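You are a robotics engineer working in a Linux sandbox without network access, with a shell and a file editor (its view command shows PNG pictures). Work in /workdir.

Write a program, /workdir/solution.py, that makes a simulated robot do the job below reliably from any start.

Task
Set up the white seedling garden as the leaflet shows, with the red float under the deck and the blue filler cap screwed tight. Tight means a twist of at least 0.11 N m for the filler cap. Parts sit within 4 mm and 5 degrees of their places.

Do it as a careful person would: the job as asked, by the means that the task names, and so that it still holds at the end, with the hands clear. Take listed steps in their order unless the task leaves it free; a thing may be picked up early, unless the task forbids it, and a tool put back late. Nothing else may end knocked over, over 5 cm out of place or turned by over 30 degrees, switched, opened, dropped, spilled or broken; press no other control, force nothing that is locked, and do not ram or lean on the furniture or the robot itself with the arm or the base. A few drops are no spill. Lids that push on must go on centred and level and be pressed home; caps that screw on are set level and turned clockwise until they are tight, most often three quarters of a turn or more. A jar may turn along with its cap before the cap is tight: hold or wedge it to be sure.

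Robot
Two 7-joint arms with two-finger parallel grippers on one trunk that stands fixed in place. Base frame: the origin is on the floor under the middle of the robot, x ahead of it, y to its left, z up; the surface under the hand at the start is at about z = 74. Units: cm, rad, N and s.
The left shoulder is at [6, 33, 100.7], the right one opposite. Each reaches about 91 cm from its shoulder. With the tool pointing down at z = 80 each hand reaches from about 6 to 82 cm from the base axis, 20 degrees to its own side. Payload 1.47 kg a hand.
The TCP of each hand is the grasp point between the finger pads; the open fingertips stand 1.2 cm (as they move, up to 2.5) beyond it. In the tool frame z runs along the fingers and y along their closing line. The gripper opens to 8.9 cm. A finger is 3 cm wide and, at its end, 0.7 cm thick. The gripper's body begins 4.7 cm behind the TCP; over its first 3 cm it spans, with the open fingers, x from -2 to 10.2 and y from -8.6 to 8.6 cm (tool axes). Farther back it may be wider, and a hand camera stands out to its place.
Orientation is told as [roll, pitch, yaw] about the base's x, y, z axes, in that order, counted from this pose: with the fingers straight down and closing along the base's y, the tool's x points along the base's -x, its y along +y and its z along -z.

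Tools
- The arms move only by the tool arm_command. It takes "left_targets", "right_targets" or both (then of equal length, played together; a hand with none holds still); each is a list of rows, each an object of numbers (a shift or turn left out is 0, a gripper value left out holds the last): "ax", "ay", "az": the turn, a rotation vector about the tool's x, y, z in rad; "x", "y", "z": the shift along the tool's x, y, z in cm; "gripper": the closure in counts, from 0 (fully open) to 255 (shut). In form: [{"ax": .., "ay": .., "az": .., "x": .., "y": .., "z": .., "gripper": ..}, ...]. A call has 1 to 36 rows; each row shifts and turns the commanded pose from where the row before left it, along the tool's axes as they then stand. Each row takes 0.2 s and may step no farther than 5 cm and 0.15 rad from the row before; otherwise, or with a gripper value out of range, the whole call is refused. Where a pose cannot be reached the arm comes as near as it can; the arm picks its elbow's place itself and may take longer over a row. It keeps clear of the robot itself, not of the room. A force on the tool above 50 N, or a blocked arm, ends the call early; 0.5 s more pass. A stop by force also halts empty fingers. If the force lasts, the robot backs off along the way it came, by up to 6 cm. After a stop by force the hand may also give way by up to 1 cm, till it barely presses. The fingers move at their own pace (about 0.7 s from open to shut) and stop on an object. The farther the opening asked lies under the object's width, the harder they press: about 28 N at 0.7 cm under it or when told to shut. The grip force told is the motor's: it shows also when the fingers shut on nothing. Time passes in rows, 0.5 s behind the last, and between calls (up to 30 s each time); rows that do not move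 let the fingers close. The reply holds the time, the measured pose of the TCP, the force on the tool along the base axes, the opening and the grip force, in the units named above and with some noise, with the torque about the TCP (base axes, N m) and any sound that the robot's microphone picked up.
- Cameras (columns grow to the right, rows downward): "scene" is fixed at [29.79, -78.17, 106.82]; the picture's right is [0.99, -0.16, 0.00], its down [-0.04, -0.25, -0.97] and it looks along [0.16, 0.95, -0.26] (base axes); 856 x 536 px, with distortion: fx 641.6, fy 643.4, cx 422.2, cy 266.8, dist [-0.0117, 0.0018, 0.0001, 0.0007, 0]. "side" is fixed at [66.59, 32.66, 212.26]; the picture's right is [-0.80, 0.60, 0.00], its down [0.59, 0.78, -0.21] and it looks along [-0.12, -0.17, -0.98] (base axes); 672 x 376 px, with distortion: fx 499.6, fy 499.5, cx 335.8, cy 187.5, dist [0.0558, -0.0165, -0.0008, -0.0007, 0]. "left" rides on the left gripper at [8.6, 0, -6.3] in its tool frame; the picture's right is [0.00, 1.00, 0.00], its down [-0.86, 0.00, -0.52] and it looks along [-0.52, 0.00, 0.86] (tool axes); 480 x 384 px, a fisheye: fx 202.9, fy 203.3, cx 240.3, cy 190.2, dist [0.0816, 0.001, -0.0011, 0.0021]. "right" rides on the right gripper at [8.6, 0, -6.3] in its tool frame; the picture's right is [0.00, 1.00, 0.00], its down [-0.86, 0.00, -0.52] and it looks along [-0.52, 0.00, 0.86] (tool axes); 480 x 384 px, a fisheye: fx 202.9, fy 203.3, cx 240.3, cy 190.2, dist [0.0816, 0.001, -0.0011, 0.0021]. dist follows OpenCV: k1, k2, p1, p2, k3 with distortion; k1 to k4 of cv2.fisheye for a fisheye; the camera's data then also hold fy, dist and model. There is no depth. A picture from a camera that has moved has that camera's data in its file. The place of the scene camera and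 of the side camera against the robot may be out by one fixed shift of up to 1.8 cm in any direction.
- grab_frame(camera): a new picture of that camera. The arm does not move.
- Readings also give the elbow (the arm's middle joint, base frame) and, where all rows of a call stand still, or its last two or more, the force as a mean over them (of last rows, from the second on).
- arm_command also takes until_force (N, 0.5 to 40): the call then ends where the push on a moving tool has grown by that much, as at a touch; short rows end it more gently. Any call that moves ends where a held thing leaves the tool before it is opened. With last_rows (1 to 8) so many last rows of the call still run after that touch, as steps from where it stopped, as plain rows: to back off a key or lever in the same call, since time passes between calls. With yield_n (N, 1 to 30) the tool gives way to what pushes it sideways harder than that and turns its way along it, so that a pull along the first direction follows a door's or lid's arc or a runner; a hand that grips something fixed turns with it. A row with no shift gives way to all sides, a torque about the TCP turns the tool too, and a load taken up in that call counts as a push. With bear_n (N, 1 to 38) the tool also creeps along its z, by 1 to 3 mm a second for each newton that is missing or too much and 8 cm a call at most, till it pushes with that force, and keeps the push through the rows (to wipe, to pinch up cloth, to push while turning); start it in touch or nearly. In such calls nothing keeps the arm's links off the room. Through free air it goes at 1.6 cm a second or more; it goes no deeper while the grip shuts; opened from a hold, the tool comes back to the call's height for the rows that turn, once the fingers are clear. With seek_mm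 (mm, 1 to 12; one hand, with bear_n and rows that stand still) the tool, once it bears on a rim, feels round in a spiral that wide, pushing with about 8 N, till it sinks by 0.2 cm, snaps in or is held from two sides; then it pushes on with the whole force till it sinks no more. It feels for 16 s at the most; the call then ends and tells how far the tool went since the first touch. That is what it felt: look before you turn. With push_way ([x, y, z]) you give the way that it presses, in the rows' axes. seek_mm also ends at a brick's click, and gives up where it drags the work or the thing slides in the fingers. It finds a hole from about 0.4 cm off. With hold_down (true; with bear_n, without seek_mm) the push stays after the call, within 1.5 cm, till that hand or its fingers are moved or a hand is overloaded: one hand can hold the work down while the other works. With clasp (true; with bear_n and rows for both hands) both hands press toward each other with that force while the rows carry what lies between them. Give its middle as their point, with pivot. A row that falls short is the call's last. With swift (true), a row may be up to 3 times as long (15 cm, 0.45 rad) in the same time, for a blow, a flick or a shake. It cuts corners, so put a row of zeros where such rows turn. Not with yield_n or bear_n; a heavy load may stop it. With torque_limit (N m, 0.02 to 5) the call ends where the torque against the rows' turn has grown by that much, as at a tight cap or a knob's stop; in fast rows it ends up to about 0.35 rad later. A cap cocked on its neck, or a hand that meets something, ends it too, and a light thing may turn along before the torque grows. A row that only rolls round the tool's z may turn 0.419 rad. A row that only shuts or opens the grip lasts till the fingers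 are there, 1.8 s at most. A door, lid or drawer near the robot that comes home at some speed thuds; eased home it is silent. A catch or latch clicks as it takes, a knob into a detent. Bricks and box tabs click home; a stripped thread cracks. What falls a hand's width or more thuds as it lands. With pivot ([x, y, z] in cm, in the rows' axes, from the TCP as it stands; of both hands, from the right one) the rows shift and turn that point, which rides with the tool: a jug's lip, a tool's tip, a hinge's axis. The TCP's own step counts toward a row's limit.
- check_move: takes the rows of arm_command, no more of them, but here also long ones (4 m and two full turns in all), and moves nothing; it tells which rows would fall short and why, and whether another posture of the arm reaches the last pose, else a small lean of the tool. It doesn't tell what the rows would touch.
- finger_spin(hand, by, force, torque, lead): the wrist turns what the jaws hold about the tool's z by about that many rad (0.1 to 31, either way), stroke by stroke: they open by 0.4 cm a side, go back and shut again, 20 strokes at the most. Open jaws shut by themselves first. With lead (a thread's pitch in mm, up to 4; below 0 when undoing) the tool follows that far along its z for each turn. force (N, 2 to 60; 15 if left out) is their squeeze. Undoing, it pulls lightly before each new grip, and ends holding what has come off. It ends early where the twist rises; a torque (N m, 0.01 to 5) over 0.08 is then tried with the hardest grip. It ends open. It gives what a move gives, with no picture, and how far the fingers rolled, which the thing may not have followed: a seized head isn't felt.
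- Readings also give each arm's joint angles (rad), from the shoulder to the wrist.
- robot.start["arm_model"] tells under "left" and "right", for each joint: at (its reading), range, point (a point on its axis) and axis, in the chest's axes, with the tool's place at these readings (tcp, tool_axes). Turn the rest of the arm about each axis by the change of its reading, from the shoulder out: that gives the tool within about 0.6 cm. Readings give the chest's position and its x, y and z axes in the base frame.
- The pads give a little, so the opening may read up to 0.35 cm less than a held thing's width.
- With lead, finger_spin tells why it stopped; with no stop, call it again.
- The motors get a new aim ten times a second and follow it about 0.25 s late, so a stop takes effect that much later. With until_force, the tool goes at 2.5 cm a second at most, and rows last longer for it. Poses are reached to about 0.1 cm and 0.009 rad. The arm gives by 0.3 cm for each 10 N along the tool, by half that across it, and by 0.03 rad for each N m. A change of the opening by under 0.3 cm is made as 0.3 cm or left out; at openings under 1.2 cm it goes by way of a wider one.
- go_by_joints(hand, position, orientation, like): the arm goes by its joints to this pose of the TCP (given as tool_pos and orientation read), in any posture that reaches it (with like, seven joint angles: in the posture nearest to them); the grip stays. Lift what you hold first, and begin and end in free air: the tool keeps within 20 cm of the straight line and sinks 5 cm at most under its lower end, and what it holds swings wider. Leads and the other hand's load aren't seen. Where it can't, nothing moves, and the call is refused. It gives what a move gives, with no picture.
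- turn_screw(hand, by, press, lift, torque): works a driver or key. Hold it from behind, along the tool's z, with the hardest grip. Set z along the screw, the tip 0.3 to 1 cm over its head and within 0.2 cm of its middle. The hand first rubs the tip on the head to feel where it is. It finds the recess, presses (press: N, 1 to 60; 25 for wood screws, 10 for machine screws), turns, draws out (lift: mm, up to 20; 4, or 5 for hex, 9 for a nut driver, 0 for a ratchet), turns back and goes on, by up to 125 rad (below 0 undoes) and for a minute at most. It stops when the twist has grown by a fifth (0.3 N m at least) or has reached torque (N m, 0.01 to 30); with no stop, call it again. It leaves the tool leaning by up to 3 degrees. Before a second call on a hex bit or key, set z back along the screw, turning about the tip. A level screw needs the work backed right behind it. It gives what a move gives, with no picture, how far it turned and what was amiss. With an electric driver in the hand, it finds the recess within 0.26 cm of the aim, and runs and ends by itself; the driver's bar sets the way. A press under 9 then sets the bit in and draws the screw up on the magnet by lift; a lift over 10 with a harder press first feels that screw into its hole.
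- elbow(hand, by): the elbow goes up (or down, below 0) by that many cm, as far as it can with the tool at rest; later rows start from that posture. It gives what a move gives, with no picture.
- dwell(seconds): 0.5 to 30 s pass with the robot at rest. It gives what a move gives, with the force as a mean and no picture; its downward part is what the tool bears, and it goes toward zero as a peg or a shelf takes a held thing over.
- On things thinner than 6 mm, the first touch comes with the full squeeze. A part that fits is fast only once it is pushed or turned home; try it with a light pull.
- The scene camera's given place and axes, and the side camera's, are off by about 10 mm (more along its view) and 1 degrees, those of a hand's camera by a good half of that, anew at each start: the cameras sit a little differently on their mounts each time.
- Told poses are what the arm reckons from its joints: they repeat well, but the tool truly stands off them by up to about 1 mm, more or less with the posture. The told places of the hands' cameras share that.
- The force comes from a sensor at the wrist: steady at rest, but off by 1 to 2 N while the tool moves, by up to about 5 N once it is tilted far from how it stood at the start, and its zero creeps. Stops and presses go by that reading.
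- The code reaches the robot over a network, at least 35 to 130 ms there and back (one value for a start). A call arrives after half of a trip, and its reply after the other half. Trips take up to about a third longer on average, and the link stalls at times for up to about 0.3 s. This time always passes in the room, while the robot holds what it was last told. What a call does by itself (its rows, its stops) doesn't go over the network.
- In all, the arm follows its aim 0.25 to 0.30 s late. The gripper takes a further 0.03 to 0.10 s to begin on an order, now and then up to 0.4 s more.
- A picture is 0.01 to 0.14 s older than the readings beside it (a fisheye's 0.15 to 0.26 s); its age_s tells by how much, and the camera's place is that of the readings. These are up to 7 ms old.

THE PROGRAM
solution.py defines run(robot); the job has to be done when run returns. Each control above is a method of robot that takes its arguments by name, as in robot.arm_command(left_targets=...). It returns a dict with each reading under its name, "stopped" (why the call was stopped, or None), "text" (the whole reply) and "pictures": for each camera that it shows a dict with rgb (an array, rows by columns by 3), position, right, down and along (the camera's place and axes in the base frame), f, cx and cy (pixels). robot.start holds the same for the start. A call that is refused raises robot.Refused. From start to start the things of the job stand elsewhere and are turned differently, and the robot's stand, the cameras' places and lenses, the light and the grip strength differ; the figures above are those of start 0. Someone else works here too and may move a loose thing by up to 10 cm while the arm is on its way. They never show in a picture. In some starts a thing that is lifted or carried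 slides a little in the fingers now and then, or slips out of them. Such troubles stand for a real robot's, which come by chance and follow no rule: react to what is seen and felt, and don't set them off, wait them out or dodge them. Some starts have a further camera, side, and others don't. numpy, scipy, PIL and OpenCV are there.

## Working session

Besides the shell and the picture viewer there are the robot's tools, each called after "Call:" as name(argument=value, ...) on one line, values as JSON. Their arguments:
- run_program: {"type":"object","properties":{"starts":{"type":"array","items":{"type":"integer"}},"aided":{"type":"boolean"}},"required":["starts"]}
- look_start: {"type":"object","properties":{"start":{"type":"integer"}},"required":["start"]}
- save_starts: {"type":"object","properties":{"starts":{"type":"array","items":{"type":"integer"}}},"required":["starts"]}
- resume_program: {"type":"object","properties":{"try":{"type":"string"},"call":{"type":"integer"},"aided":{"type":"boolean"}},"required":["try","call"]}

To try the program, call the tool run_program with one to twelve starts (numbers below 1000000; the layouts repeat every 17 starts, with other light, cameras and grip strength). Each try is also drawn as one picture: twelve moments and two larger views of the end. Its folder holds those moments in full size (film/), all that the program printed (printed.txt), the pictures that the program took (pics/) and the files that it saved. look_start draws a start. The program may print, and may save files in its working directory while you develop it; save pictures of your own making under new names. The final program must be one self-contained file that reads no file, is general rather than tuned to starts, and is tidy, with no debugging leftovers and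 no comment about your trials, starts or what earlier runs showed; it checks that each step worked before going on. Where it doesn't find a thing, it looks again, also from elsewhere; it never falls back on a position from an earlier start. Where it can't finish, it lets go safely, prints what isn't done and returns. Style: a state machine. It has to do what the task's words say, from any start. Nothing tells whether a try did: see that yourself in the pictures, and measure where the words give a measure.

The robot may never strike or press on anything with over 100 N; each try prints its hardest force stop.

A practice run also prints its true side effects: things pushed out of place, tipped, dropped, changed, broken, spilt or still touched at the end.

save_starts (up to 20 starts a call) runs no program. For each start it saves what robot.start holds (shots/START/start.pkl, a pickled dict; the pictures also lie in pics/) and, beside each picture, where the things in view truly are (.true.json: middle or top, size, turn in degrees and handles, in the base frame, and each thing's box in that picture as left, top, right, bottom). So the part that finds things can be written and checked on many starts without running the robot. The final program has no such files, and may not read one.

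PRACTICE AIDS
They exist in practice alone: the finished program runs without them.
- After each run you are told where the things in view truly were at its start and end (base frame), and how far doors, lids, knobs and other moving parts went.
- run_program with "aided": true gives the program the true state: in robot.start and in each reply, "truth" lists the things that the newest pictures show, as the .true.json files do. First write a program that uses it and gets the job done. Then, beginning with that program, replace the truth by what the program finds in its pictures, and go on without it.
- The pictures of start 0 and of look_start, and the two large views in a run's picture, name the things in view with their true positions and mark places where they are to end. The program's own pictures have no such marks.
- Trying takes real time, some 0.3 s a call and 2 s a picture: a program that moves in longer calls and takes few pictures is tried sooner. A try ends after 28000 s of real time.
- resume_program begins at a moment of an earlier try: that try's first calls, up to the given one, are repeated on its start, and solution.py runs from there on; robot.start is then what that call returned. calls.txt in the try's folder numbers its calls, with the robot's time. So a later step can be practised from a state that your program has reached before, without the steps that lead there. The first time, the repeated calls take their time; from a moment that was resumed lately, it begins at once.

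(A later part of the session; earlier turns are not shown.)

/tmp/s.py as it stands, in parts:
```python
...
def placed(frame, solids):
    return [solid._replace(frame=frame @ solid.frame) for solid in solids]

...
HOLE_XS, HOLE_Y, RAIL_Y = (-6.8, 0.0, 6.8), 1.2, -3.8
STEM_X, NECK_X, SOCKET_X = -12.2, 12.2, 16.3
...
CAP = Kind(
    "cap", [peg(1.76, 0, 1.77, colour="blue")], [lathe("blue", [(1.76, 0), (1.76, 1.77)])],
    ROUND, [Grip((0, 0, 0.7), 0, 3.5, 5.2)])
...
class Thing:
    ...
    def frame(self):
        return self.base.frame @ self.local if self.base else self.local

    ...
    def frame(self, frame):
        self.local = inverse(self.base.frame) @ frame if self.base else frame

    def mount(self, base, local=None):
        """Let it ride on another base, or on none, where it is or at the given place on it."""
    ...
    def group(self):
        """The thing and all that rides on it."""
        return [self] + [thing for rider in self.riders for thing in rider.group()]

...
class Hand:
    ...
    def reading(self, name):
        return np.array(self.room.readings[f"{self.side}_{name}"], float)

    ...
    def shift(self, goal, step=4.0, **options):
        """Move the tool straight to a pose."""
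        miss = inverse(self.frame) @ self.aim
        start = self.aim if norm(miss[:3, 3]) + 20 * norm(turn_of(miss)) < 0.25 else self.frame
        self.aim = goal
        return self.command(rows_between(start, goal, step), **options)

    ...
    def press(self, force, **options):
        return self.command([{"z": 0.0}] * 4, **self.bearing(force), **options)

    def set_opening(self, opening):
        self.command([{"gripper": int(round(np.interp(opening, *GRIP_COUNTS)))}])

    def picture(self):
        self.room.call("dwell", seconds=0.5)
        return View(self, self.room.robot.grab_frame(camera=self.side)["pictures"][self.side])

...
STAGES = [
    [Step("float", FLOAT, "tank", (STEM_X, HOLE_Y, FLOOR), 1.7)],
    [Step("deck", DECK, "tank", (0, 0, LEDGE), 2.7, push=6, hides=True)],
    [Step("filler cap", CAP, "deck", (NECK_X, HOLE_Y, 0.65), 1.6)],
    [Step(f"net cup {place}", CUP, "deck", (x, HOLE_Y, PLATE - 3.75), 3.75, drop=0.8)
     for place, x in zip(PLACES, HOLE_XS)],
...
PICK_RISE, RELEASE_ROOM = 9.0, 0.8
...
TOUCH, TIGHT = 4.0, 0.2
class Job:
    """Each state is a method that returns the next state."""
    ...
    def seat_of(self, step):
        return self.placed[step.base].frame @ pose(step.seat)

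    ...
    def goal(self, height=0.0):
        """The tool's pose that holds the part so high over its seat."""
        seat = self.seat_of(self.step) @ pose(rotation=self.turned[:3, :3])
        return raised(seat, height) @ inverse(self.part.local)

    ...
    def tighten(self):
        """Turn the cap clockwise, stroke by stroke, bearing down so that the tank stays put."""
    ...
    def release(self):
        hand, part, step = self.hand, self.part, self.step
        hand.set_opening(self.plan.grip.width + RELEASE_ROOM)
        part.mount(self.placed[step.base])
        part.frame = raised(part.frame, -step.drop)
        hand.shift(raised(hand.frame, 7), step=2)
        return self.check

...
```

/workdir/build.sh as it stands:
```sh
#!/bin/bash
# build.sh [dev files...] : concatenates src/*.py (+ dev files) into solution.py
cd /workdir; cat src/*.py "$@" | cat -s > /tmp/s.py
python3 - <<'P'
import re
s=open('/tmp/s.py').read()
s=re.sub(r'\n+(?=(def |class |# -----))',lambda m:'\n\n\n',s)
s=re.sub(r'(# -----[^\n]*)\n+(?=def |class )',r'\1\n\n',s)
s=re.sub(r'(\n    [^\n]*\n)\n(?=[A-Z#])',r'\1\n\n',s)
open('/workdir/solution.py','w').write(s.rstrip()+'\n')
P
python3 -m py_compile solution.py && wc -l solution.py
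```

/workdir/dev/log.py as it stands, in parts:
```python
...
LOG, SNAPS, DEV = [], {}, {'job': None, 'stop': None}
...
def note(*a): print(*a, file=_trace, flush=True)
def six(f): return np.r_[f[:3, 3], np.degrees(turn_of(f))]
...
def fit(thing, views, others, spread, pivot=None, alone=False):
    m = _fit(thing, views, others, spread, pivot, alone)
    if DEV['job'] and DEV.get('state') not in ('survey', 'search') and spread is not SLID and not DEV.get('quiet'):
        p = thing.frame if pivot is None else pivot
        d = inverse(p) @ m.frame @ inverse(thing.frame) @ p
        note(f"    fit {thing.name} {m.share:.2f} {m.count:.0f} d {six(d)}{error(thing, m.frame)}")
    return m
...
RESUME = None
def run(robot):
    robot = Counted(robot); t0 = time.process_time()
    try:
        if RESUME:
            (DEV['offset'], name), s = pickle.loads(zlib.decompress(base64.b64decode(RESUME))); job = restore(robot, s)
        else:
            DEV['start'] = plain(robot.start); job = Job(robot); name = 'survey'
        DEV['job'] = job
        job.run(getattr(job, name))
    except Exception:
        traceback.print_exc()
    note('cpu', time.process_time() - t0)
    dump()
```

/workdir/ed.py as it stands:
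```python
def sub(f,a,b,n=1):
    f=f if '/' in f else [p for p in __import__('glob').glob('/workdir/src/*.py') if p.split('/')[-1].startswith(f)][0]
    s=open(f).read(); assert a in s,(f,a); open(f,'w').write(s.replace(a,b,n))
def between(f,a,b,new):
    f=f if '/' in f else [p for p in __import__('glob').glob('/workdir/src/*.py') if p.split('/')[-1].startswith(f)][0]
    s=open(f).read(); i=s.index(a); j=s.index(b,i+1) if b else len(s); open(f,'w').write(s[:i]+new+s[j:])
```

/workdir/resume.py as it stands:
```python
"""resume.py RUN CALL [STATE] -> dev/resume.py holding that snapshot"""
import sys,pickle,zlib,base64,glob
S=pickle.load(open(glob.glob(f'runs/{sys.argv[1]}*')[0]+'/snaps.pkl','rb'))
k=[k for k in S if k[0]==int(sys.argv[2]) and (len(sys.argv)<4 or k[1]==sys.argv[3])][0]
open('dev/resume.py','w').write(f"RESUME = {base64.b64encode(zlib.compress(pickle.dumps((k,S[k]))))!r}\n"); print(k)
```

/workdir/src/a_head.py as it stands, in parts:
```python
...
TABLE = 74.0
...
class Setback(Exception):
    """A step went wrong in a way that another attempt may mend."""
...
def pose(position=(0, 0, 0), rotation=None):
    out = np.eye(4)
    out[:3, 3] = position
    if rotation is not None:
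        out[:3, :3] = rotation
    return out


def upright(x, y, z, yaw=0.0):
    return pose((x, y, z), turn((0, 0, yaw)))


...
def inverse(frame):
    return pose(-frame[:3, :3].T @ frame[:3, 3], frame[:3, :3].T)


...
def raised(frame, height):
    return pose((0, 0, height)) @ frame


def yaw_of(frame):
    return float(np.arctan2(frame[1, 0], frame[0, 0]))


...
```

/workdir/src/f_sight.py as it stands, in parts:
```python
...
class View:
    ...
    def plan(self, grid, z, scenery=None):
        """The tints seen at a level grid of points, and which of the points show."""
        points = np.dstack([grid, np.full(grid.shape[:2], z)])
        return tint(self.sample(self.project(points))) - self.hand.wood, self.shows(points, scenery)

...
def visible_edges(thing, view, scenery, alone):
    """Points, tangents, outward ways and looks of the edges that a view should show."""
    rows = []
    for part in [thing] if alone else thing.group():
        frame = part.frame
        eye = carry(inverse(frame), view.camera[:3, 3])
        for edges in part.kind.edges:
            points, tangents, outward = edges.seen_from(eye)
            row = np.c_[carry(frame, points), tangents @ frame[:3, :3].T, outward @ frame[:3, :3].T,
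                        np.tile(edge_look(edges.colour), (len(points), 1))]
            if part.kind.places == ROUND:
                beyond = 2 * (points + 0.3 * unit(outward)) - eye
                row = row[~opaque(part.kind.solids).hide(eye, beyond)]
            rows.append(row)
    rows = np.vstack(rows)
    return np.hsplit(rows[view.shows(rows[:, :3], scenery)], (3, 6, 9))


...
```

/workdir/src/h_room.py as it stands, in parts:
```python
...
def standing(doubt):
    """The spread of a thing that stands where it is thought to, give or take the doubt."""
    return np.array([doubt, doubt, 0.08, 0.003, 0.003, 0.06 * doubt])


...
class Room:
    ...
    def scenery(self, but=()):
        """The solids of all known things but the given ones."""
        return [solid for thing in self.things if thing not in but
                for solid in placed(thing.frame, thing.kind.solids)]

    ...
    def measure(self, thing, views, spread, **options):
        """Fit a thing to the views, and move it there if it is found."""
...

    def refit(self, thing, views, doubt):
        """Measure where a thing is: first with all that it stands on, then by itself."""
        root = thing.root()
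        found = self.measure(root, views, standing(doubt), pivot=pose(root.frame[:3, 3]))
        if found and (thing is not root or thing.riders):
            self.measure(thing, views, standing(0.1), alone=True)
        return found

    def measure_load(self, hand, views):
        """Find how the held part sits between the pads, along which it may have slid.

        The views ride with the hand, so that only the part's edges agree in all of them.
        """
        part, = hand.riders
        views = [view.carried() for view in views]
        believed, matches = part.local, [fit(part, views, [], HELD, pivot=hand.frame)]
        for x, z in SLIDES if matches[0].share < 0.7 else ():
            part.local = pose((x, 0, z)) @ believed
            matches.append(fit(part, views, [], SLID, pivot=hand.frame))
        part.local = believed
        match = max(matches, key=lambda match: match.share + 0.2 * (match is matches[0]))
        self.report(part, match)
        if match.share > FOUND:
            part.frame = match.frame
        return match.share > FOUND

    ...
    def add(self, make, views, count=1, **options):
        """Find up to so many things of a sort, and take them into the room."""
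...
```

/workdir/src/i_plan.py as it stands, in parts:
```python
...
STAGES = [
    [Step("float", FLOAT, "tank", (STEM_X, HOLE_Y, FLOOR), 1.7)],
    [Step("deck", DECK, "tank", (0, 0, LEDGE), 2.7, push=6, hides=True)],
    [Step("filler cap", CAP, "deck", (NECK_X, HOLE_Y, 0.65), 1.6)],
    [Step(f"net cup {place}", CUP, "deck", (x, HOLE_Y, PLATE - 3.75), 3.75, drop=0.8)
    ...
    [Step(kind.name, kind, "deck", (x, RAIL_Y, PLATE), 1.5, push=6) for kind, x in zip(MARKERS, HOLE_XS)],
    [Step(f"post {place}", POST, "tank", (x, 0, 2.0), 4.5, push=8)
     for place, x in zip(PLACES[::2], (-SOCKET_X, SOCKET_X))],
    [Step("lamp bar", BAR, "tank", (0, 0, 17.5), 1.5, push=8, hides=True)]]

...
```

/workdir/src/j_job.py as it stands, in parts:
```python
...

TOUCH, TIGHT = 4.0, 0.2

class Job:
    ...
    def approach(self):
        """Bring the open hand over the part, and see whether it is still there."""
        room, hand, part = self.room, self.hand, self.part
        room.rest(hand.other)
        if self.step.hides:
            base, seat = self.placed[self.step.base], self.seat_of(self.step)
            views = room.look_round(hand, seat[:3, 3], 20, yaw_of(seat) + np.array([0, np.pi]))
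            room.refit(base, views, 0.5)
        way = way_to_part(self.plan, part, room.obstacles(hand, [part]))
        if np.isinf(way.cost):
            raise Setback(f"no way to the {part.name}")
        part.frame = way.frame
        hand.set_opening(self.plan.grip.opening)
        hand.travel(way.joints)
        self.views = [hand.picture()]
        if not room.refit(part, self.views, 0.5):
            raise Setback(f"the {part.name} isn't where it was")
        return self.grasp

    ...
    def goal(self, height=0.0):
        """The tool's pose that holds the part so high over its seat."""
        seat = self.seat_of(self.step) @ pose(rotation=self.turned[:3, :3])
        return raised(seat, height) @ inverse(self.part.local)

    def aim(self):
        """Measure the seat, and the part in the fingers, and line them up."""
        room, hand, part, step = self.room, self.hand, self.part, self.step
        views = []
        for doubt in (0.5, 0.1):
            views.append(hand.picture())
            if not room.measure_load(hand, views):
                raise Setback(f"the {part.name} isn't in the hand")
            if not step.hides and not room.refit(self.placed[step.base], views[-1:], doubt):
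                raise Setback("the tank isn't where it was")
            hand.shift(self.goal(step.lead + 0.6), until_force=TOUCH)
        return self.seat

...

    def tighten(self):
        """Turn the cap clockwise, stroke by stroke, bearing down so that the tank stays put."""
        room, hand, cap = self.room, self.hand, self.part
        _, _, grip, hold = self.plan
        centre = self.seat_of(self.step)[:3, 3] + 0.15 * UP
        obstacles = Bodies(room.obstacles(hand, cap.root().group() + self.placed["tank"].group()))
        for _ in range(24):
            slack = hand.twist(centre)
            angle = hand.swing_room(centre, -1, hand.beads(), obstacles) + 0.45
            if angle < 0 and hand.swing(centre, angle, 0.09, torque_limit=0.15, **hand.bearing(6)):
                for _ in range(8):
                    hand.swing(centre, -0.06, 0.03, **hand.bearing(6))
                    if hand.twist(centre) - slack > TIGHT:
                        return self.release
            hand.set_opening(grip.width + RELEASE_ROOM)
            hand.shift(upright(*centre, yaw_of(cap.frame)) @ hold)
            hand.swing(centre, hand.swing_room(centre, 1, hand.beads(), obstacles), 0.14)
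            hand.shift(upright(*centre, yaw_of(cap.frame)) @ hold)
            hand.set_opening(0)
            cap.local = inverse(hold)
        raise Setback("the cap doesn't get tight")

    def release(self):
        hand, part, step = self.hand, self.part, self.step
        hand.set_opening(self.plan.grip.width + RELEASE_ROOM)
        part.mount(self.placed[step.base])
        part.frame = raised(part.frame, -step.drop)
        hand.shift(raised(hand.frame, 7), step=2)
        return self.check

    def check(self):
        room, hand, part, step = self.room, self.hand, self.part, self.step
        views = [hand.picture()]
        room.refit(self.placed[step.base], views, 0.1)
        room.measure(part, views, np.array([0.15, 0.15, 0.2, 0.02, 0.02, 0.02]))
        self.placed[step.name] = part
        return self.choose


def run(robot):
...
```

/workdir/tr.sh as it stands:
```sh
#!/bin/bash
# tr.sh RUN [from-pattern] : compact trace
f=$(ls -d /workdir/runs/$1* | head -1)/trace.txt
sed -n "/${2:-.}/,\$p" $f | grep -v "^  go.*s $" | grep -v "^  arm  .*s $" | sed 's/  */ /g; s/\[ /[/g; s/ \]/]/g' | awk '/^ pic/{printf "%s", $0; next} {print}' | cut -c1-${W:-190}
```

```bash
cd /workdir; W=175 ./tr.sh 018 'APPROACH.*marker' | grep -v "fit tank" | head -120
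```

```text
[438] APPROACH t=633 green marker [49.15 -37.89] right cost 0.6 tilt 0.00
 pic 10 fit rack 0.86 176 d [-0.08 0.05 -0.02 0.12 -0.03 -0.93]
 fit green marker 0.91 42 d [-0.02 0.01 -0.02 0. -0.01 0.01] e [0.1 -0.1 -0.]
[443] GRASP t=640
 arm {'until_force': 5} [49.05,-37.78,80.27] m[-0.02 0.05 0.02] F [0.1,0.8,0.0] T [-0.13,0.0,0.0] w 3.84 g 0.1 el -20.99 3.4s 
 pic 11 fit rack 0.82 283 d [0.04 0. -0.09 0.14 -0.07 0.15]
 fit green marker 0.87 80 d [0. 0.03 0. 0. -0.01 0.02] e [0.1 -0.1 -0.1]
[450] CARRY t=649
[456] AIM t=657
 pic 12 fit green marker 0.91 32 d [0.07 0.03 0.06 -0.03 0.68 -0.] e [-0. -0. -0.1]
 fit deck 0.75 60 d [-0.04 -0.04 -0.01 0.09 0.05 0.05] e [0.2 -0.1 0.1]
 arm {'until_force': 4.0} [53.55,-0.57,87.51] m[-0.02 0.02 -0.] F [0.0,0.5,-0.2] T [-0.08,-0.03,-0.01] w 2.4 g 28.1 el -23.39 1.8s 
 pic 13 fit green marker 0.94 66 d [0. 0. 0. 0. 0.14 -0.01] e [-0.1 -0. -0.1]
 fit deck 0.92 15 d [-0.04 -0.03 0.03 0.01 0.02 0.04] e [0.2 -0.1 0.1]
 arm {'until_force': 4.0} [53.6,-0.73,87.53] m[0.03 -0.04 -0.02] F [0.2,0.2,-0.5] T [-0.02,0.01,-0.01] w 2.4 g 28.1 el -23.52 1.0s 
[462] SEAT t=662
 arm {'until_force': 4.0} [53.65,-0.72,86.91] m[0.08 -0.03 2.96] F [0.6,0.6,0.1] T [-0.1,0.08,-0.01] w 2.4 g 28.0 el -23.32 1.9s stopped in row 6 ): the force on the tool chan
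 arm {'bear_n': 6} [53.69,-0.63,86.9] m[0.04 0.09 -0.01] F [0.7,0.3,4.9] T [-0.15,0.0,-0.01] w 2.4 g 27.9 el -23.3 1.3s 
[464] RELEASE t=665 off [-0.06 0.18 1.17 -0.13 -0.29 179.92]
 ! [('heard', 'thud')]
[466] CHECK t=668
 fit deck 0.84 28 d [-0.01 -0.04 0.03 0.04 0.01 -0.06] e [0.2 -0.1 0.1]
 fit green marker 0.04 2 d [-0. -0. -0. -0.01 -0.02 0.02]
[468] CHOOSE t=669 off [-0.21 0.44 0.63 -0.31 -0.29 179.92]
[468] APPROACH t=669 purple marker [54.1 -37.89] right cost 0.6 tilt 0.00
 pic 15 fit rack 0.64 179 d [-0.16 0.04 -0.06 0.01 -0.04 0.34]
 fit purple marker 0.95 44 d [-0. -0.05 -0.03 0.01 -0. -0.] e [-0. -0. -0.2]
[472] GRASP t=673
 arm {'until_force': 5} [53.99,-37.82,80.13] m[0.02 0.02 0.02] F [0.4,0.4,-0.1] T [-0.06,0.03,0.0] w 3.79 g 0.1 el -34.39 3.4s 
 pic 16 fit rack 0.64 269 d [-0.03 -0.01 0.01 -0.03 0.08 -0.03]
 fit purple marker 0.88 81 d [-0. -0.02 0.06 0.01 0. -0.] e [-0. -0. -0.1]
[479] CARRY t=683
[484] AIM t=689
 pic 17 fit purple marker 0.81 27 d [-0.02 0.04 -0.04 -0.06 0.11 0.] e [-0. -0. -0.1]
 fit deck 0.19 12 d [-0.01 0. -0. -0.02 -0.01 0.1] e [0.2 -0.2 -0.1]
 arm {'until_force': 4.0} [53.56,-7.46,86.86] m[-0.03 0.03 0.38] F [0.3,0.4,0.6] T [-0.04,0.02,-0.02] w 2.4 g 27.7 el -26.2 2.4s stopped in row 1 ): the force on the tool chan
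 pic 18 fit purple marker 0.73 48 d [0. 0.01 0.01 -0.01 -0.05 0.] e [-0. -0.1 -0.1]
 fit deck 0.18 11 d [-0.01 0. -0. -0.01 -0.01 0.08] e [0.2 -0.2 -0.1]
 arm {'until_force': 4.0} [53.59,-7.48,86.86] m[0.02 0.03 0.43] F [0.1,0.5,0.7] T [-0.1,0.0,-0.02] w 2.4 g 27.6 el -26.21 1.3s stopped in row 1 ): the force on the tool change
[490] SEAT t=695
 arm {'until_force': 4.0} [53.61,-7.45,86.86] m[0.04 0.06 4.03] F [0.2,0.9,0.1] T [-0.13,0.0,-0.01] w 2.4 g 27.5 el -26.21 1.2s stopped in row 3 ): the force on the tool chang
 arm {'bear_n': 6} [53.66,-7.43,86.85] m[0.05 0.02 -0.01] F [-0.5,0.2,5.4] T [-0.15,0.0,-0.01] w 2.4 g 27.7 el -26.21 1.3s 
[492] RELEASE t=698 off [-0.11 0.19 1.26 0.28 -0.27 179.91]
[494] CHECK t=701
 fit deck 0.08 5 d [-0.01 0.01 -0. -0. -0. -0.01] e [0.2 -0.1 -0.1]
 fit purple marker 0.03 2 d [0. -0. 0. 0.01 0.01 -0.02] e [0.7 0. -2.4]
[496] CHOOSE t=702 off [-0.16 0.82 0.54 0.28 -0.27 179.91]
[496] APPROACH t=702 yellow marker [43.91 -37.78] right cost 0.3 tilt 0.00
 pic 20 fit rack 0.92 42 d [0.03 0. 0. -0.01 0. -0.23]
 fit yellow marker 0.92 42 d [-0. -0. 0. 0. 0.01 -0.01] e [0. -0.1 -0.2]
[500] GRASP t=706
 arm {'until_force': 5} [43.97,-37.75,80.18] m[0.03 0.02 0.04] F [0.2,0.8,0.6] T [-0.11,0.01,0.0] w 3.79 g 0.0 el -33.71 3.3s 
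 pic 21 fit rack 0.85 78 d [-0.01 -0.02 0.05 -0.01 0.02 0.01]
 fit yellow marker 0.86 79 d [-0. -0.01 0.02 0.01 0.01 -0.01] e [0. -0.1 -0.1]
[507] CARRY t=715
[510] AIM t=719
 pic 22 fit yellow marker 0.87 29 d [0.02 0.04 0.04 -0.05 0.07 -0.] e [0. -0. -0.1]
 fit deck 0.27 15 d [-0.01 0. -0.01 -0.02 -0.02 0.14] e [0.2 -0.1 -0.1]
 arm {'until_force': 4.0} [53.28,-14.4,87.0] m[-0.03 -0.13 0.4] F [0.1,0.3,1.2] T [-0.07,0.01,-0.01] w 2.4 g 28.3 el -28.79 2.2s stopped in row 1 ): the force on the tool chan
 pic 23 fit yellow marker 0.85 58 d [-0.01 0. -0.03 -0.01 0.15 0.] e [0.1 -0. -0.1]
 fit deck 0.09 5 d [0.01 0. -0. 0.01 0. -0.07] e [0.1 -0.1 -0.1]
 arm {'until_force': 4.0} [53.33,-14.41,87.01] m[0.04 -0.11 0.44] F [0.6,0.2,0.2] T [-0.01,0.08,-0.01] w 2.4 g 28.2 el -28.8 1.2s stopped in row 1 ): the force on the tool cha
[516] SEAT t=724
 arm {'until_force': 4.0} [53.29,-14.38,87.0] m[-0. -0.08 4.03] F [0.1,-0.1,1.1] T [0.0,0.04,-0.01] w 2.4 g 28.2 el -28.8 1.3s stopped in row 3 ): the force on the tool change
 arm {'bear_n': 6} [53.36,-14.33,87.0] m[0.07 0.05 0.] F [-0.6,-0.5,5.9] T [-0.02,0.03,-0.01] w 2.4 g 27.8 el -28.8 1.4s 
[518] RELEASE t=727 off [0.03 0.19 1.24 0.03 -0.4 179.92]
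[520] CHECK t=731
 fit deck 0.08 5 d [-0.02 -0. 0.01 0. 0.01 0.01] e [0.2 -0.1 -0.]
 fit yellow marker 0.00 0 d [0.01 0.01 0.01 0.07 0.05 0.09]
[522] CHOOSE t=732 off [0.12 0.99 0.58 0.03 -0.4 179.92]
[522] APPROACH t=732 post at the float's end [60.6 -40.66] right cost 0.4 tilt 0.00
 pic 25 fit rack 0.66 119 d [-0.08 -0.06 -0.09 -0.02 0.08 0.81]
 fit post 0.61 55 d [0.01 -0.02 -0. -0. 0.01 0.]
[526] GRASP t=737
 arm {'until_force': 5} [60.61,-40.78,90.91] m[0.04 -0.18 0.12] F [0.0,0.8,0.1] T [-0.12,-0.02,-0.01] w 3.19 g 0.0 el -34.91 3.4s 
 pic 26 fit rack 0.63 207 d [-0.02 0.01 -0.05 0.02 -0.01 0.08]
 fit post 0.61 110 d [0.01 -0.01 0.01 -0.02 0.01 0.]
[533] CARRY t=747
[542] AIM t=758
 pic 27 fit post 0.64 55 d [-0.07 0.04 -0.14 -0.05 -0.2 -0.]
 arm {'until_force': 4.0} [57.89,8.8,97.15] m[-0.01 0. -0.03] F [0.3,0.3,-0.1] T [-0.04,0.01,-0.01] w 1.4 g 28.2 el -18.2 3.1s 
 pic 28 fit post 0.60 102 d [-0. 0.02 -0.01 0.05 0.12 -0.]
 arm {'until_force': 4.0} [57.89,8.79,97.15] m[-0.03 0.04 0.] F [0.4,0.4,-0.3] T [-0.05,0.03,-0.01] w 1.4 g 27.9 el -18.2 1.6s 
[548] SEAT t=765
 arm {'until_force': 4.0} [57.9,8.78,92.83] m[-0.02 0.03 2.28] F [0.7,0.5,0.2] T [-0.07,0.04,0.0] w 1.4 g 28.2 el -17.99 5.6s stopped in row 25d): the force on the tool change
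 arm {'bear_n': 8} [57.97,8.81,92.8] m[0.07 0.03 -0.03] F [0.0,-0.3,7.0] T [-0.19,0.17,0.0] w 1.4 g 28.1 el -17.99 1.4s 
[550] RELEASE t=772 off [-0.03 0.14 0.75 0.38 0.15 -75.07]
[552] CHECK t=774
 fit post 0.58 50 d [0. -0.02 -0.08 -0.24 0.14 0.01]
[554] CHOOSE t=776 off [-0.04 0.12 0.69 0.19 0.33 -75.06]
[554] APPROACH t=776 post at the cap's end [60.5 -35.04] right cost 0.2 tilt 0.00
 pic 30 fit rack 0.73 67 d [0.08 -0.01 0. 0.11 -0.06 -0.12]
 fit post 0.74 68 d [0. -0.02 -0. -0.1 0. -0.] e [0.1 -0. -0.2]
[558] GRASP t=782
 arm {'until_force': 5} [60.6,-35.2,90.8] m[0.02 -0.02 0.02] F [0.6,-0.1,-0.1] T [0.02,0.08,-0.01] w 3.17 g 0.1 el -33.54 3.4s 
 pic 31 fit rack 0.67 122 d [-0.01 -0. -0.01 0.05 -0.04 0.]
 fit post 0.67 122 d [0. -0.01 -0.01 -0.03 0.01 -0.] e [0.1 -0. -0.2]
[565] CARRY t=791
[567] AIM t=793
 pic 32 fit post 0.66 56 d [-0.07 0.02 -0.13 -0.02 -0.17 -0.] e [-0.1 -0. -0.1]
 arm {'until_force': 4.0} [56.44,-23.83,97.23] m[-0.03 -0. 0.02] F [0.4,0.5,-0.1] T [-0.08,0.03,-0.01] w 1.4 g 27.3 el -31.6 2.3s 
 pic 33 fit post 0.61 105 d [0. 0.01 0.01 0.01 0.22 -0.] e [-0. -0. -0.1]
 arm {'until_force': 4.0} [56.45,-23.83,97.26] m[0.03 -0.04 0.09] F [0.4,0.5,-0.1] T [-0.07,0.05,-0.01] w 1.4 g 28.0 el -31.7 1.6s 
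[573] SEAT t=799
 arm {'until_force': 4.0} [56.38,-23.83,92.79] m[-0.04 -0.04 2.22] F [0.1,0.4,-0.4] T [-0.16,0.04,-0.01] w 1.4 g 28.1 el -31.49 5.6s stopped in row 25d): the force on the tool
 arm {'bear_n': 8} [56.5,-23.83,92.79] m[0.12 0. 0.] F [-1.5,-0.6,8.0] T [-0.13,0.17,-0.04] w 1.4 g 27.0 el -31.52 1.4s 
[575] RELEASE t=806 off [0.03 0.12 0.72 0.07 0.12 -105.01]
[577] CHECK t=809
 fit post 0.59 52 d [0.01 -0.05 -0.08 -0.25 -0.08 0.01] e [0.2 -0. -0.1]
[579] CHOOSE t=810 off [-0.01 0.1 0.64 -0.17 0.3 -104.76]
[579] APPROACH t=810 lamp bar [44.12 -9.15] right cost 0.4 tilt 0.00
 pic 37 fit lamp bar 0.99 170 d [0.02 0.07 -0.04 0. 0. -0.04]
[589] GRASP t=823
 arm {'until_force': 5} [44.14,-9.08,77.89] m[-0.01 0.01 0.06] F [0.4,-0.1,0.1] T [0.02,0.04,-0.01] w 5.24 g 0.1 el -26.1 3.4s 
 pic 38 fit lamp bar 0.97 259 d [-0.01 0.03 -0.06 0.1 0.03 -0.01]
[596] CARRY t=832
[599] AIM t=836
 pic 39 fit lamp bar 0.77 56 d [-0. -0.06 0.03 0.04 -0.12 -0.09]
 arm {'until_force': 4.0} [56.92,-7.53,97.94] m[-0.02 -0.04 0.05] F [0.3,0.0,-1.4] T [0.01,0.01,-0.02] w 4.2 g 27.2 el -26.3 1.6s 
 pic 40 fit lamp bar 0.52 76 d [-0. -0.06 -0.05 0.03 0.68 0.03]
```

```bash
cd /workdir; W=175 ./tr.sh 018 'APPROACH.*lamp bar' | tail -9; python3 show.py 018 13 n13 18 n19 40 41
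```

```text
 arm {'until_force': 4.0} [56.9,-7.46,96.22] m[0.01 0.03 1.99] F [-0.1,0.4,0.3] T [-0.06,-0.03,-0.03] w 4.2 g 28.1 el -26.2 2.8s stopped in row 11d): the force on the tool cha
 arm {'bear_n': 8} [56.95,-7.41,96.21] m[0.05 0.05 -0.01] F [0.0,0.3,6.6] T [-0.27,0.04,-0.03] w 4.2 g 28.1 el -26.2 1.4s 
[607] RELEASE t=845 off [-0.06 0.08 0.48 -0.4 -0.33 179.99]
[609] CHECK t=848
 pic 41 fit tank 0.76 303 d [0.04 0.04 0.01 -0. -0.19 -0.21] e [0.1 -0. 0.4]
 fit tank 0.92 156 d [-0.02 0.01 0.03 -0. 0.02 0.] e [0.1 0. 0.4]
 fit lamp bar 0.84 141 d [0. 0.01 -0.06 -0.01 0.03 0.]
[611] CHOOSE t=850 off [-0.05 0.06 0.41 -0.44 -0.35 179.99]
cpu 16.835679698
```

View /workdir/v/a.png

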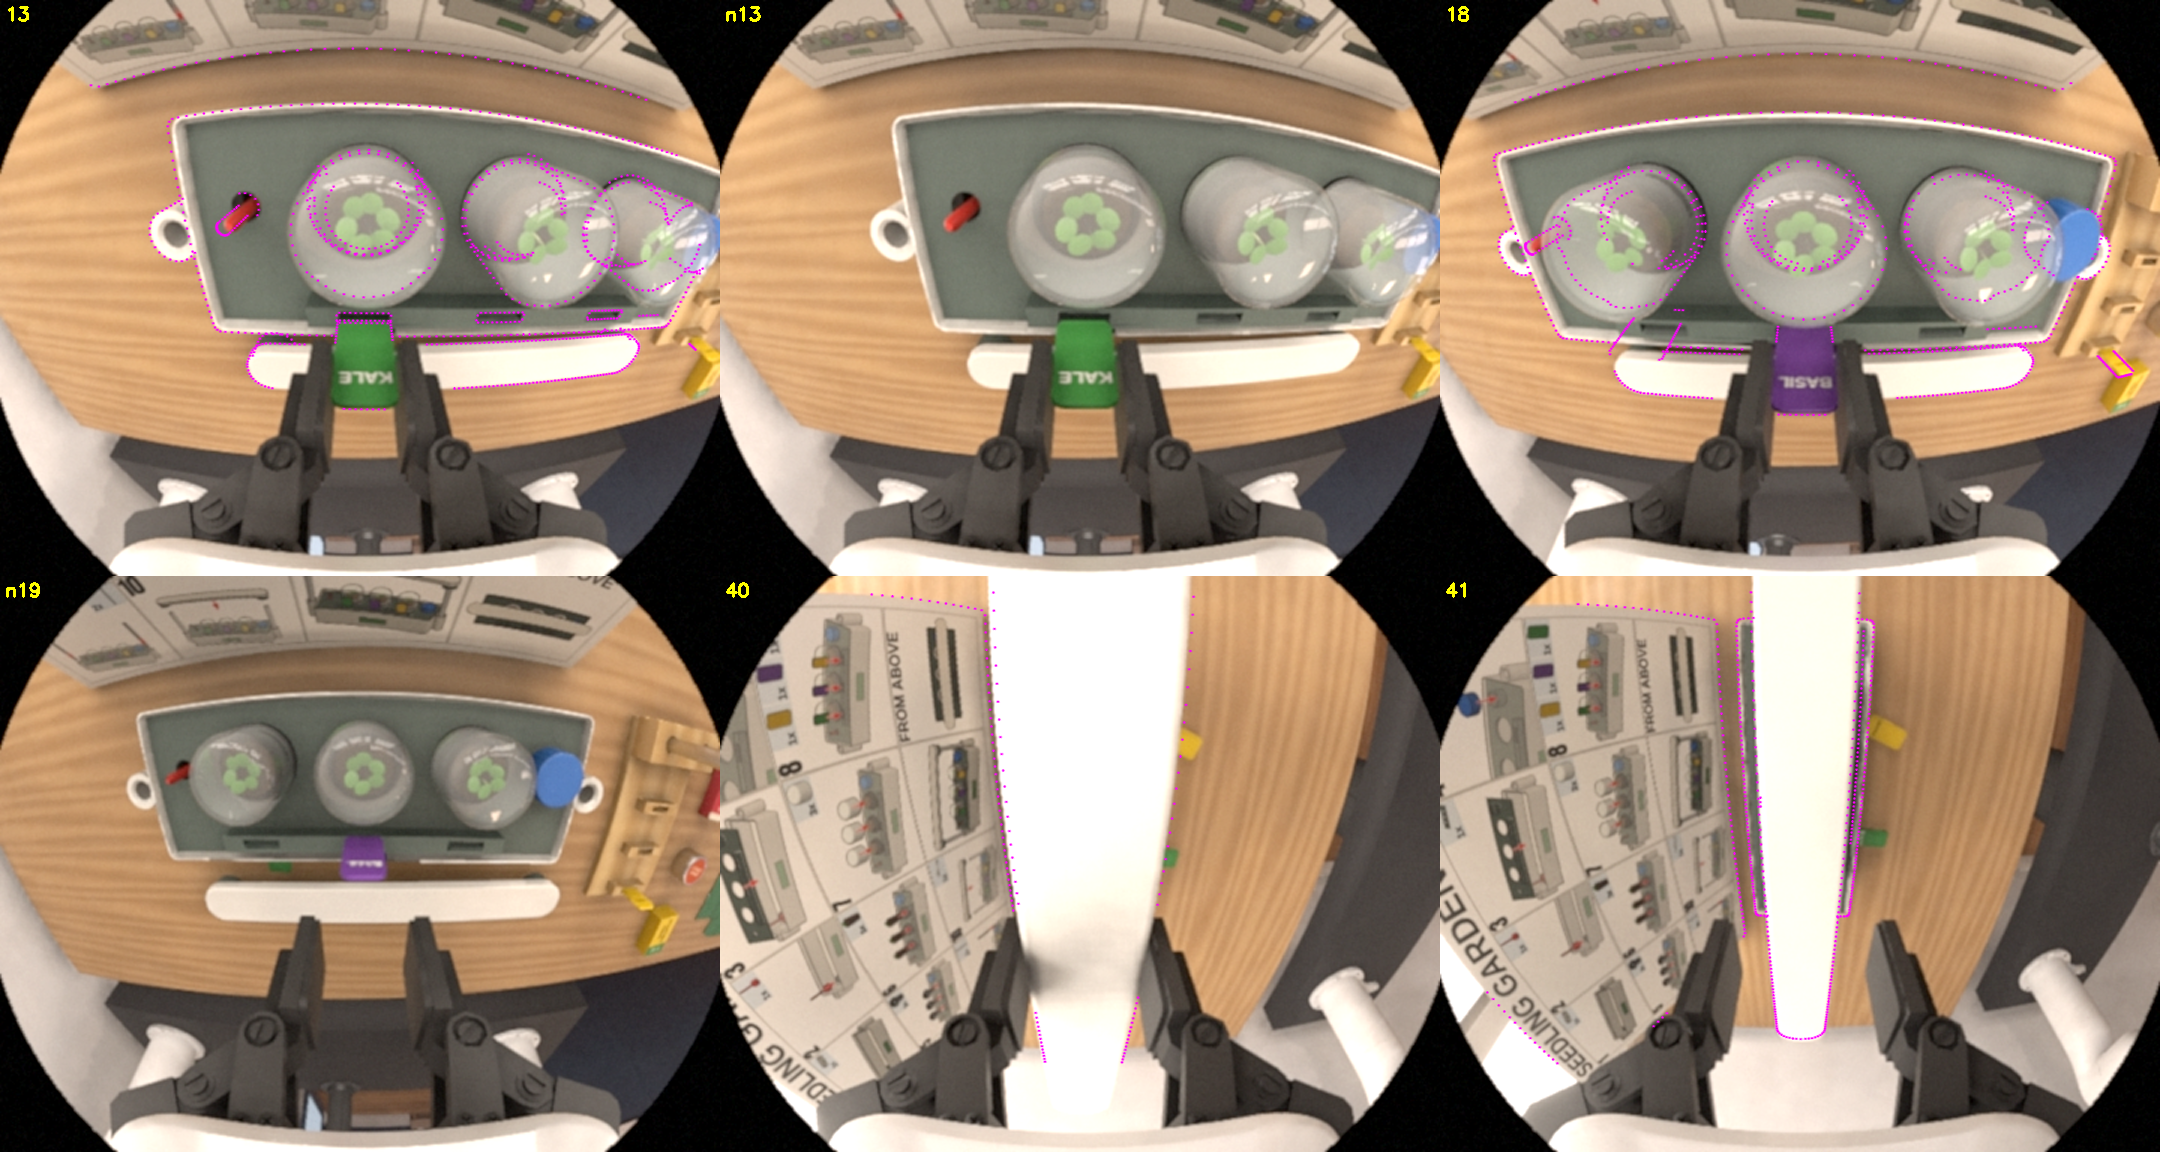

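```bash
cd /workdir
python3 - <<'E'
from ed import *
sub('h','return np.array([doubt, doubt, 0.08, 0.003, 0.003, 0.06 * doubt])','return np.array([doubt, doubt, 0, 0, 0, 0.06 * doubt])')
sub('f','for part in [thing] if alone else thing.group():','for part in [thing] if alone else [thing] + thing.riders:')
between('h','    def refit(self','    def measure_load(','''    def refit(self, thing, views, doubt):
        """Measure where a thing is: first with what it stands on, then by itself."""
        root = thing.root()
        found = self.measure(root, views, standing(doubt), pivot=pose(root.frame[:3, 3]))
        if found and thing is not root:
            self.measure(thing, views, standing(0.1), pivot=pose(thing.frame[:3, 3]), alone=True)
        return found

''')
sub('i','(NECK_X, HOLE_Y, 0.65), 1.6)','(NECK_X, HOLE_Y, 0.65), 1.6, push=6, drop=0.7)')
sub('i','FLOOR), 1.7)','FLOOR), 1.7, drop=0.1)')
sub('i','(x, 0, 2.0), 4.5, push=8','(x, 0, 3.0), 3.5, push=8')
sub('i','(0, 0, 17.5), 1.5, push=8','(0, 0, 18.4), 1.6, push=8')
between('j','    def aim(self):','    def tighten(self):','''    def height(self):
        """How far the held part is above where the fingers should bring it."""
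        return (self.part.frame - self.seat_of(self.step))[2, 3] - self.step.drop

    def aim(self):
        """Measure the seat, and the part in the fingers, and line them up."""
        room, hand, part, step = self.room, self.hand, self.part, self.step
        views = []
        for doubt in (0.5, 0.1):
            views.append(hand.picture())
            if not room.measure_load(hand, views):
                raise Setback(f"the {part.name} isn't in the hand")
            if not step.hides and not room.refit(self.placed["tank"], views, doubt):
                raise Setback("the tank isn't where it was")
            hand.shift(self.goal(step.lead + 0.7), until_force=TOUCH)
        return self.seat

    def seat(self):
        """Lower the part into its seat, feeling round for it if the part lands on a rim."""
        hand, step = self.hand, self.step
        hand.shift(self.goal(step.drop - 0.4 * bool(step.push)), step=0.2, until_force=TOUCH)
        if self.height() > SEATED:
            hand.press(8, seek_mm=5)
        elif step.push:
            hand.press(step.push)
        if self.height() > SEATED:
            raise Setback(f"the {step.name} doesn't go in")
        return self.tighten if step.kind is CAP else self.release

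''')
sub('j','TOUCH, TIGHT = 4.0, 0.2','TOUCH, TIGHT, SEATED = 4.0, 0.2, 0.45')
between('j','    def release(self):','def run(robot)','''    def release(self):
        hand, part, step = self.hand, self.part, self.step
        hand.set_opening(self.plan.grip.width + RELEASE_ROOM)
        part.mount(self.placed[step.base], pose(step.seat))
        hand.shift(raised(hand.frame, 7), step=2)
        return self.check

    def check(self):
        room, hand, part, step = self.room, self.hand, self.part, self.step
        views = [hand.picture()]
        room.refit(self.placed["tank"], views, 0.1)
        fit(part, views, room.scenery(part.group()), np.array([0.15, 0.15, 0.2, 0.02, 0.02, 0.02]))
        self.placed[step.name] = part
        return self.choose


''')
sub('j','room.refit(base, views, 0.5)','room.refit(self.placed["tank"], views, 0.5)')
sub('j','base, seat = self.placed[self.step.base], self.seat_of(self.step)','seat = self.seat_of(self.step)')
E
cat > dev/x.py <<'E'
def probe(job, offsets, hard=25):
    h, step = job.hand, job.step
    for k, o in enumerate(offsets):
        S = job.seat_of(step); off = lambda z: S @ upright(o[0], o[1], 0, o[2] if len(o) > 2 else 0) @ inverse(S) @ job.goal(z)
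        rel = lambda: six(inverse(S) @ job.part.frame)[:3]
        h.shift(off(step.lead + 0.7)); h.shift(off(-0.6), step=0.2, until_force=4); a = rel(); out = f'X {step.kind.name} {o} touch {a}'
        if a[2] > 0.45:
            t = job.room.readings['time_s']; h.press(8, seek_mm=5); out += f" seek {rel()} {job.room.readings['time_s'] - t:.0f}s {(job.room.readings['stopped'] or '')[:90]}"
        if k == 0 and rel()[2] < 0.45:
            h.press(hard); out += f" hard {rel()[2]:.2f} {h.reading('wrist_force')[2]}"
            h.shift(raised(h.frame, 1.2), step=0.25); out += f" pull {h.reading('wrist_force')[2]}"
        h.shift(off(step.lead + 0.7), step=0.5)
        b = job.part.local; DEV['quiet'] = 1; job.room.measure_load(h, [h.picture()]); DEV['quiet'] = 0; note(out, 'inhand', six(job.part.local @ inverse(b))[[0, 2, 4]])
_seat, _done = Job.seat, set()
OFFS = {'green marker': [(0, 0), (0, .1), (0, -.1), (0, .25), (0, -.25), (.15, 0), (-.3, .3)], 'post': [(0, 0), (.15, 0), (0, -.25), (-.3, .3)], 'lamp bar': [(0, 0), (.2, 0), (0, .2), (0, 0, .012), (-.4, 0)]}
def _s(job):
    n = job.step.kind.name
    if n in OFFS and n not in _done: _done.add(n); probe(job, OFFS[n])
    return _seat(job)
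Job.seat = _s
_ch = Job.choose
def _c(job):
    t = job.placed['tank']; t.frame = upright(*t.frame[:2, 3], TABLE, yaw_of(t.frame))
    for st in sum(STAGES, []):
        if st.name in job.placed: job.placed[st.name].mount(job.placed[st.base], pose(st.seat))
    return _ch(job)
Job.choose = _c
E
python3 resume.py 018 438 choose; ./build.sh dev/log.py dev/resume.py dev/x.py
```

```text
(438, 'choose')
1647 solution.py
```

Call:
resume_program(try="018_start60", call=438, aided=true)

```text
start 60: the program ran to its end; ended at 1002 s after 263 calls; force stops 0; side effects: none; picture: runs/019_start60/film.png
truly, at the start (base frame, cm): garden tank middle [56.8, -7.5, 77.5], turned -93.0 degrees; level float middle [30.8, -29.3, 78.1], turned 46.0 degrees; garden deck middle [34.5, -10.0, 75.1], turned -90.0 degrees; net cup middle [28.7, 16.0, 76.5], turned -47.0 degrees; seedling plug middle [32.5, 23.6, 76.6], turned -145.0 degrees; clear dome middle [47.9, 22.6, 76.3], turned -111.0 degrees; kale marker middle [49.0, -37.7, 77.5], turned -90.0 degrees; net cup middle [45.5, 14.0, 76.5], turned -90.0 degrees; seedling plug middle [37.1, 14.1, 76.6], turned -168.0 degrees; clear dome middle [47.8, 39.3, 76.3], turned -32.0 degrees; basil marker middle [54.0, -37.8, 77.5], turned -90.0 degrees; net cup middle [73.6, 33.3, 76.5], turned -16.0 degrees; seedling plug middle [55.4, 36.3, 76.6], turned -73.0 degrees; clear dome middle [58.0, 17.2, 76.3], turned 90.0 degrees; chard marker middle [44.0, -37.7, 77.5], turned -90.0 degrees; lamp post middle [60.6, -35.1, 83.5], turned -90.0 degrees
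truly, at the end (base frame, cm): garden tank middle [56.7, -7.5, 77.5], turned -91.0 degrees; level float middle [58.3, 4.6, 78.7], turned 103.0 degrees; garden deck middle [56.7, -7.4, 81.1], turned -91.0 degrees; net cup middle [58.0, -7.5, 79.2], turned 16.0 degrees; seedling plug middle [57.9, -7.5, 79.7], turned -174.0 degrees; clear dome middle [57.9, -7.5, 83.1], turned -158.0 degrees; kale marker middle [53.9, -0.2, 82.8], turned 88.0 degrees; net cup middle [58.2, -0.7, 79.2], turned -105.0 degrees; seedling plug middle [58.2, -0.7, 79.7], turned 174.0 degrees; clear dome middle [57.7, -14.1, 83.1], turned 157.0 degrees; basil marker middle [52.9, -7.3, 83.0], turned -91.0 degrees; net cup middle [57.8, -14.2, 79.2], turned -151.0 degrees; seedling plug middle [57.7, -14.2, 79.7], turned -169.0 degrees; clear dome middle [58.1, -0.7, 83.1], turned 74.0 degrees; chard marker middle [52.8, -14.2, 83.0], turned -91.0 degrees; lamp post middle [56.3, -23.8, 85.5], turned -78.0 degrees
```

```bash
cd /workdir; grep "^X\|SLID\|APPROACH\|RELEASE\|!" runs/019_start60/trace.txt | sed 's/  */ /g; s/\[ /[/g' | cut -c1-220; W=170 ./tr.sh 019 'APPROACH.*purple' | grep -B100 -m1 "APPROACH.*post" | grep -A7 "SEAT"
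```

```text
[438] APPROACH t=633 green marker [49.15 -37.89] right cost 0.6 tilt 0.00
 SLID [0.15 -0. -0.01 0.01 -6.91 -0. ] e [-0.1 -0.1 -0.1]
X green marker (0, 0) touch [-0.05 0.01 0.21] hard 0.08 23.3 pull 3.9 inhand [0.15 -0.01 -6.91]
 ! [('the right tool went since the first touch', [0.11, 0.04, -1.39])]
X green marker (0, 0.1) touch [0.02 0.11 1.35] seek [-0.1 0.36 -0.07] 4s stopped in row 4 (right hand): it sank and bears again, or is held from two sides; the com inhand [0.04 -0.02 1.24]
 ! [('the right tool went since the first touch', [0.39, -0.25, -1.4])]
X green marker (0, -0.1) touch [-0.07 0.01 1.36] seek [0.13 0.47 -0.06] 7s stopped in row 4 (right hand): it sank and bears again, or is held from two sides; the com inhand [-0.04 -0.01 -0.77]
X green marker (0, 0.25) touch [-0. 0.36 -0.05] inhand [0.03 0.01 0.5 ]
X green marker (0, -0.25) touch [0.01 -0.28 0.15] inhand [-0.03 -0.02 -0.13]
 ! [('the right tool went since the first touch', [0.28, -0.05, -1.39])]
X green marker (0.15, 0) touch [0.1 0.06 1.36] seek [0.09 0.4 -0.03] 6s stopped in row 4 (right hand): it sank and bears again, or is held from two sides; the com inhand [0.07 0.01 1.84]
 ! [('the right tool went since the first touch', [0.0, 0.02, -1.39])]
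X green marker (-0.3, 0.3) touch [-0.36 0.4 1.36] seek [-0.42 0.53 -0.05] 4s stopped in row 4 (right hand): it sank and bears again, or is held from two sides; the com inhand [-0.02 -0.03 0.3 ]
 ! [('the right tool went since the first touch', [0.06, 0.01, -1.39])]
[505] RELEASE t=735 off [-0.3 0.53 0. 0.14 1.5 -179.65]
[509] APPROACH t=739 purple marker [54.05 -37.91] right cost 0.4 tilt 0.00
[533] RELEASE t=768 off [-0.06 0.1 0.33 -0. -0.35 179.91]
[537] APPROACH t=772 yellow marker [43.93 -37.77] right cost 0.1 tilt 0.00
[559] RELEASE t=799 off [-0.04 0.03 0.27 -0.04 -0.28 -179.85]
[563] APPROACH t=803 post at the float's end [60.73 -40.6 ] right cost 0.3 tilt 0.00
X post (0, 0) touch [0.03 0.03 0.03] hard -0.02 21.4 pull 7.5 inhand [-0. -0.05 1.22]
X post (0.15, 0) touch [-0.02 0. 0.05] inhand [-0.01 -0.02 0.42]
X post (0, -0.25) touch [0.04 -0.13 0.04] inhand [0.03 -0.03 2.11]
X post (-0.3, 0.3) touch [-0.2 0.31 0.08] inhand [0. 0.03 -0.05]
[613] RELEASE t=885 off [-0.03 -0.01 0.05 0.13 -0.21 -74.93]
[617] APPROACH t=889 post at the cap's end [60.57 -35.16] right cost 0.2 tilt 0.00
[638] RELEASE t=919 off [0.11 0.2 -0. 0.39 -0.19 -105.08]
[642] APPROACH t=923 lamp bar [44.12 -9.15] right cost 0.4 tilt 0.00
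X lamp bar (0, 0) touch [0.01 0.07 -0.11] hard -0.14 22.6 pull 6.7 inhand [-0. -0. 0.08]
X lamp bar (0.2, 0) touch [0.19 0.12 -0.12] inhand [-0. -0.02 0.07]
X lamp bar (0, 0.2) touch [-0.04 0.23 -0.1 ] inhand [0. -0.02 -0.01]
X lamp bar (0, 0, 0.012) touch [-0.05 0.06 -0.08] inhand [-0. 0.03 0.04]
X lamp bar (-0.4, 0) touch [-0.38 0.08 -0.1 ] inhand [0. 0. -0.02]
[697] RELEASE t=998 off [-0.12 -0.02 -0.12 0.32 -0.44 179.92]
[531] SEAT t=764
 arm {'until_force': 4.0} [53.07,-7.45,85.79] m[0.02 -0.03 0.71] F [-0.5,0.2,0.3] T [-0.04,-0.08,-0.01] w 2.4 g 28.2 el -25.91 3.0s stopped in row 12d): the force on the 
 arm {'bear_n': 6} [53.13,-7.36,85.81] m[0.06 0.09 0.02] F [-0.4,-0.7,6.7] T [-0.05,0.08,-0.01] w 2.4 g 27.5 el -25.79 1.8s 
[533] RELEASE t=768 off [-0.06 0.1 0.33 -0. -0.35 179.91]
[535] CHECK t=771
 pic 16 fit tank 0.70 232 d [0.01 -0. 0. 0. 0. 0.] e [0.1 -0. 0.]
 fit purple marker 0.91 44 d [-0.03 -0.09 0.19 0.5 0.04 -0.] e [0.1 0. -0.1]
[537] CHOOSE t=772 off [0. 0. 0. 0. 0. 0.]
--
[557] SEAT t=795
 arm {'until_force': 4.0} [52.92,-14.18,85.83] m[0. 0.02 0.68] F [0.6,0.2,0.3] T [-0.02,0.06,-0.01] w 2.4 g 27.9 el -28.5 3.0s stopped in row 12d): the force on the tool 
 arm {'bear_n': 6} [52.96,-14.16,85.82] m[0.04 0.02 -0.01] F [-1.8,-0.6,7.1] T [-0.04,0.18,-0.03] w 2.4 g 28.4 el -28.41 1.4s 
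[559] RELEASE t=799 off [-0.04 0.03 0.27 -0.04 -0.28 -179.85]
[561] CHECK t=802
 pic 21 fit tank 0.67 213 d [-0.01 0.03 0. 0. 0. -0.02] e [0. -0. 0.]
 fit yellow marker 0.94 45 d [-0.05 0.01 0.15 0.18 0.07 0.02] e [0. 0. -0.1]
[563] CHOOSE t=803 off [0. 0. 0. 0. 0. 0.]
```

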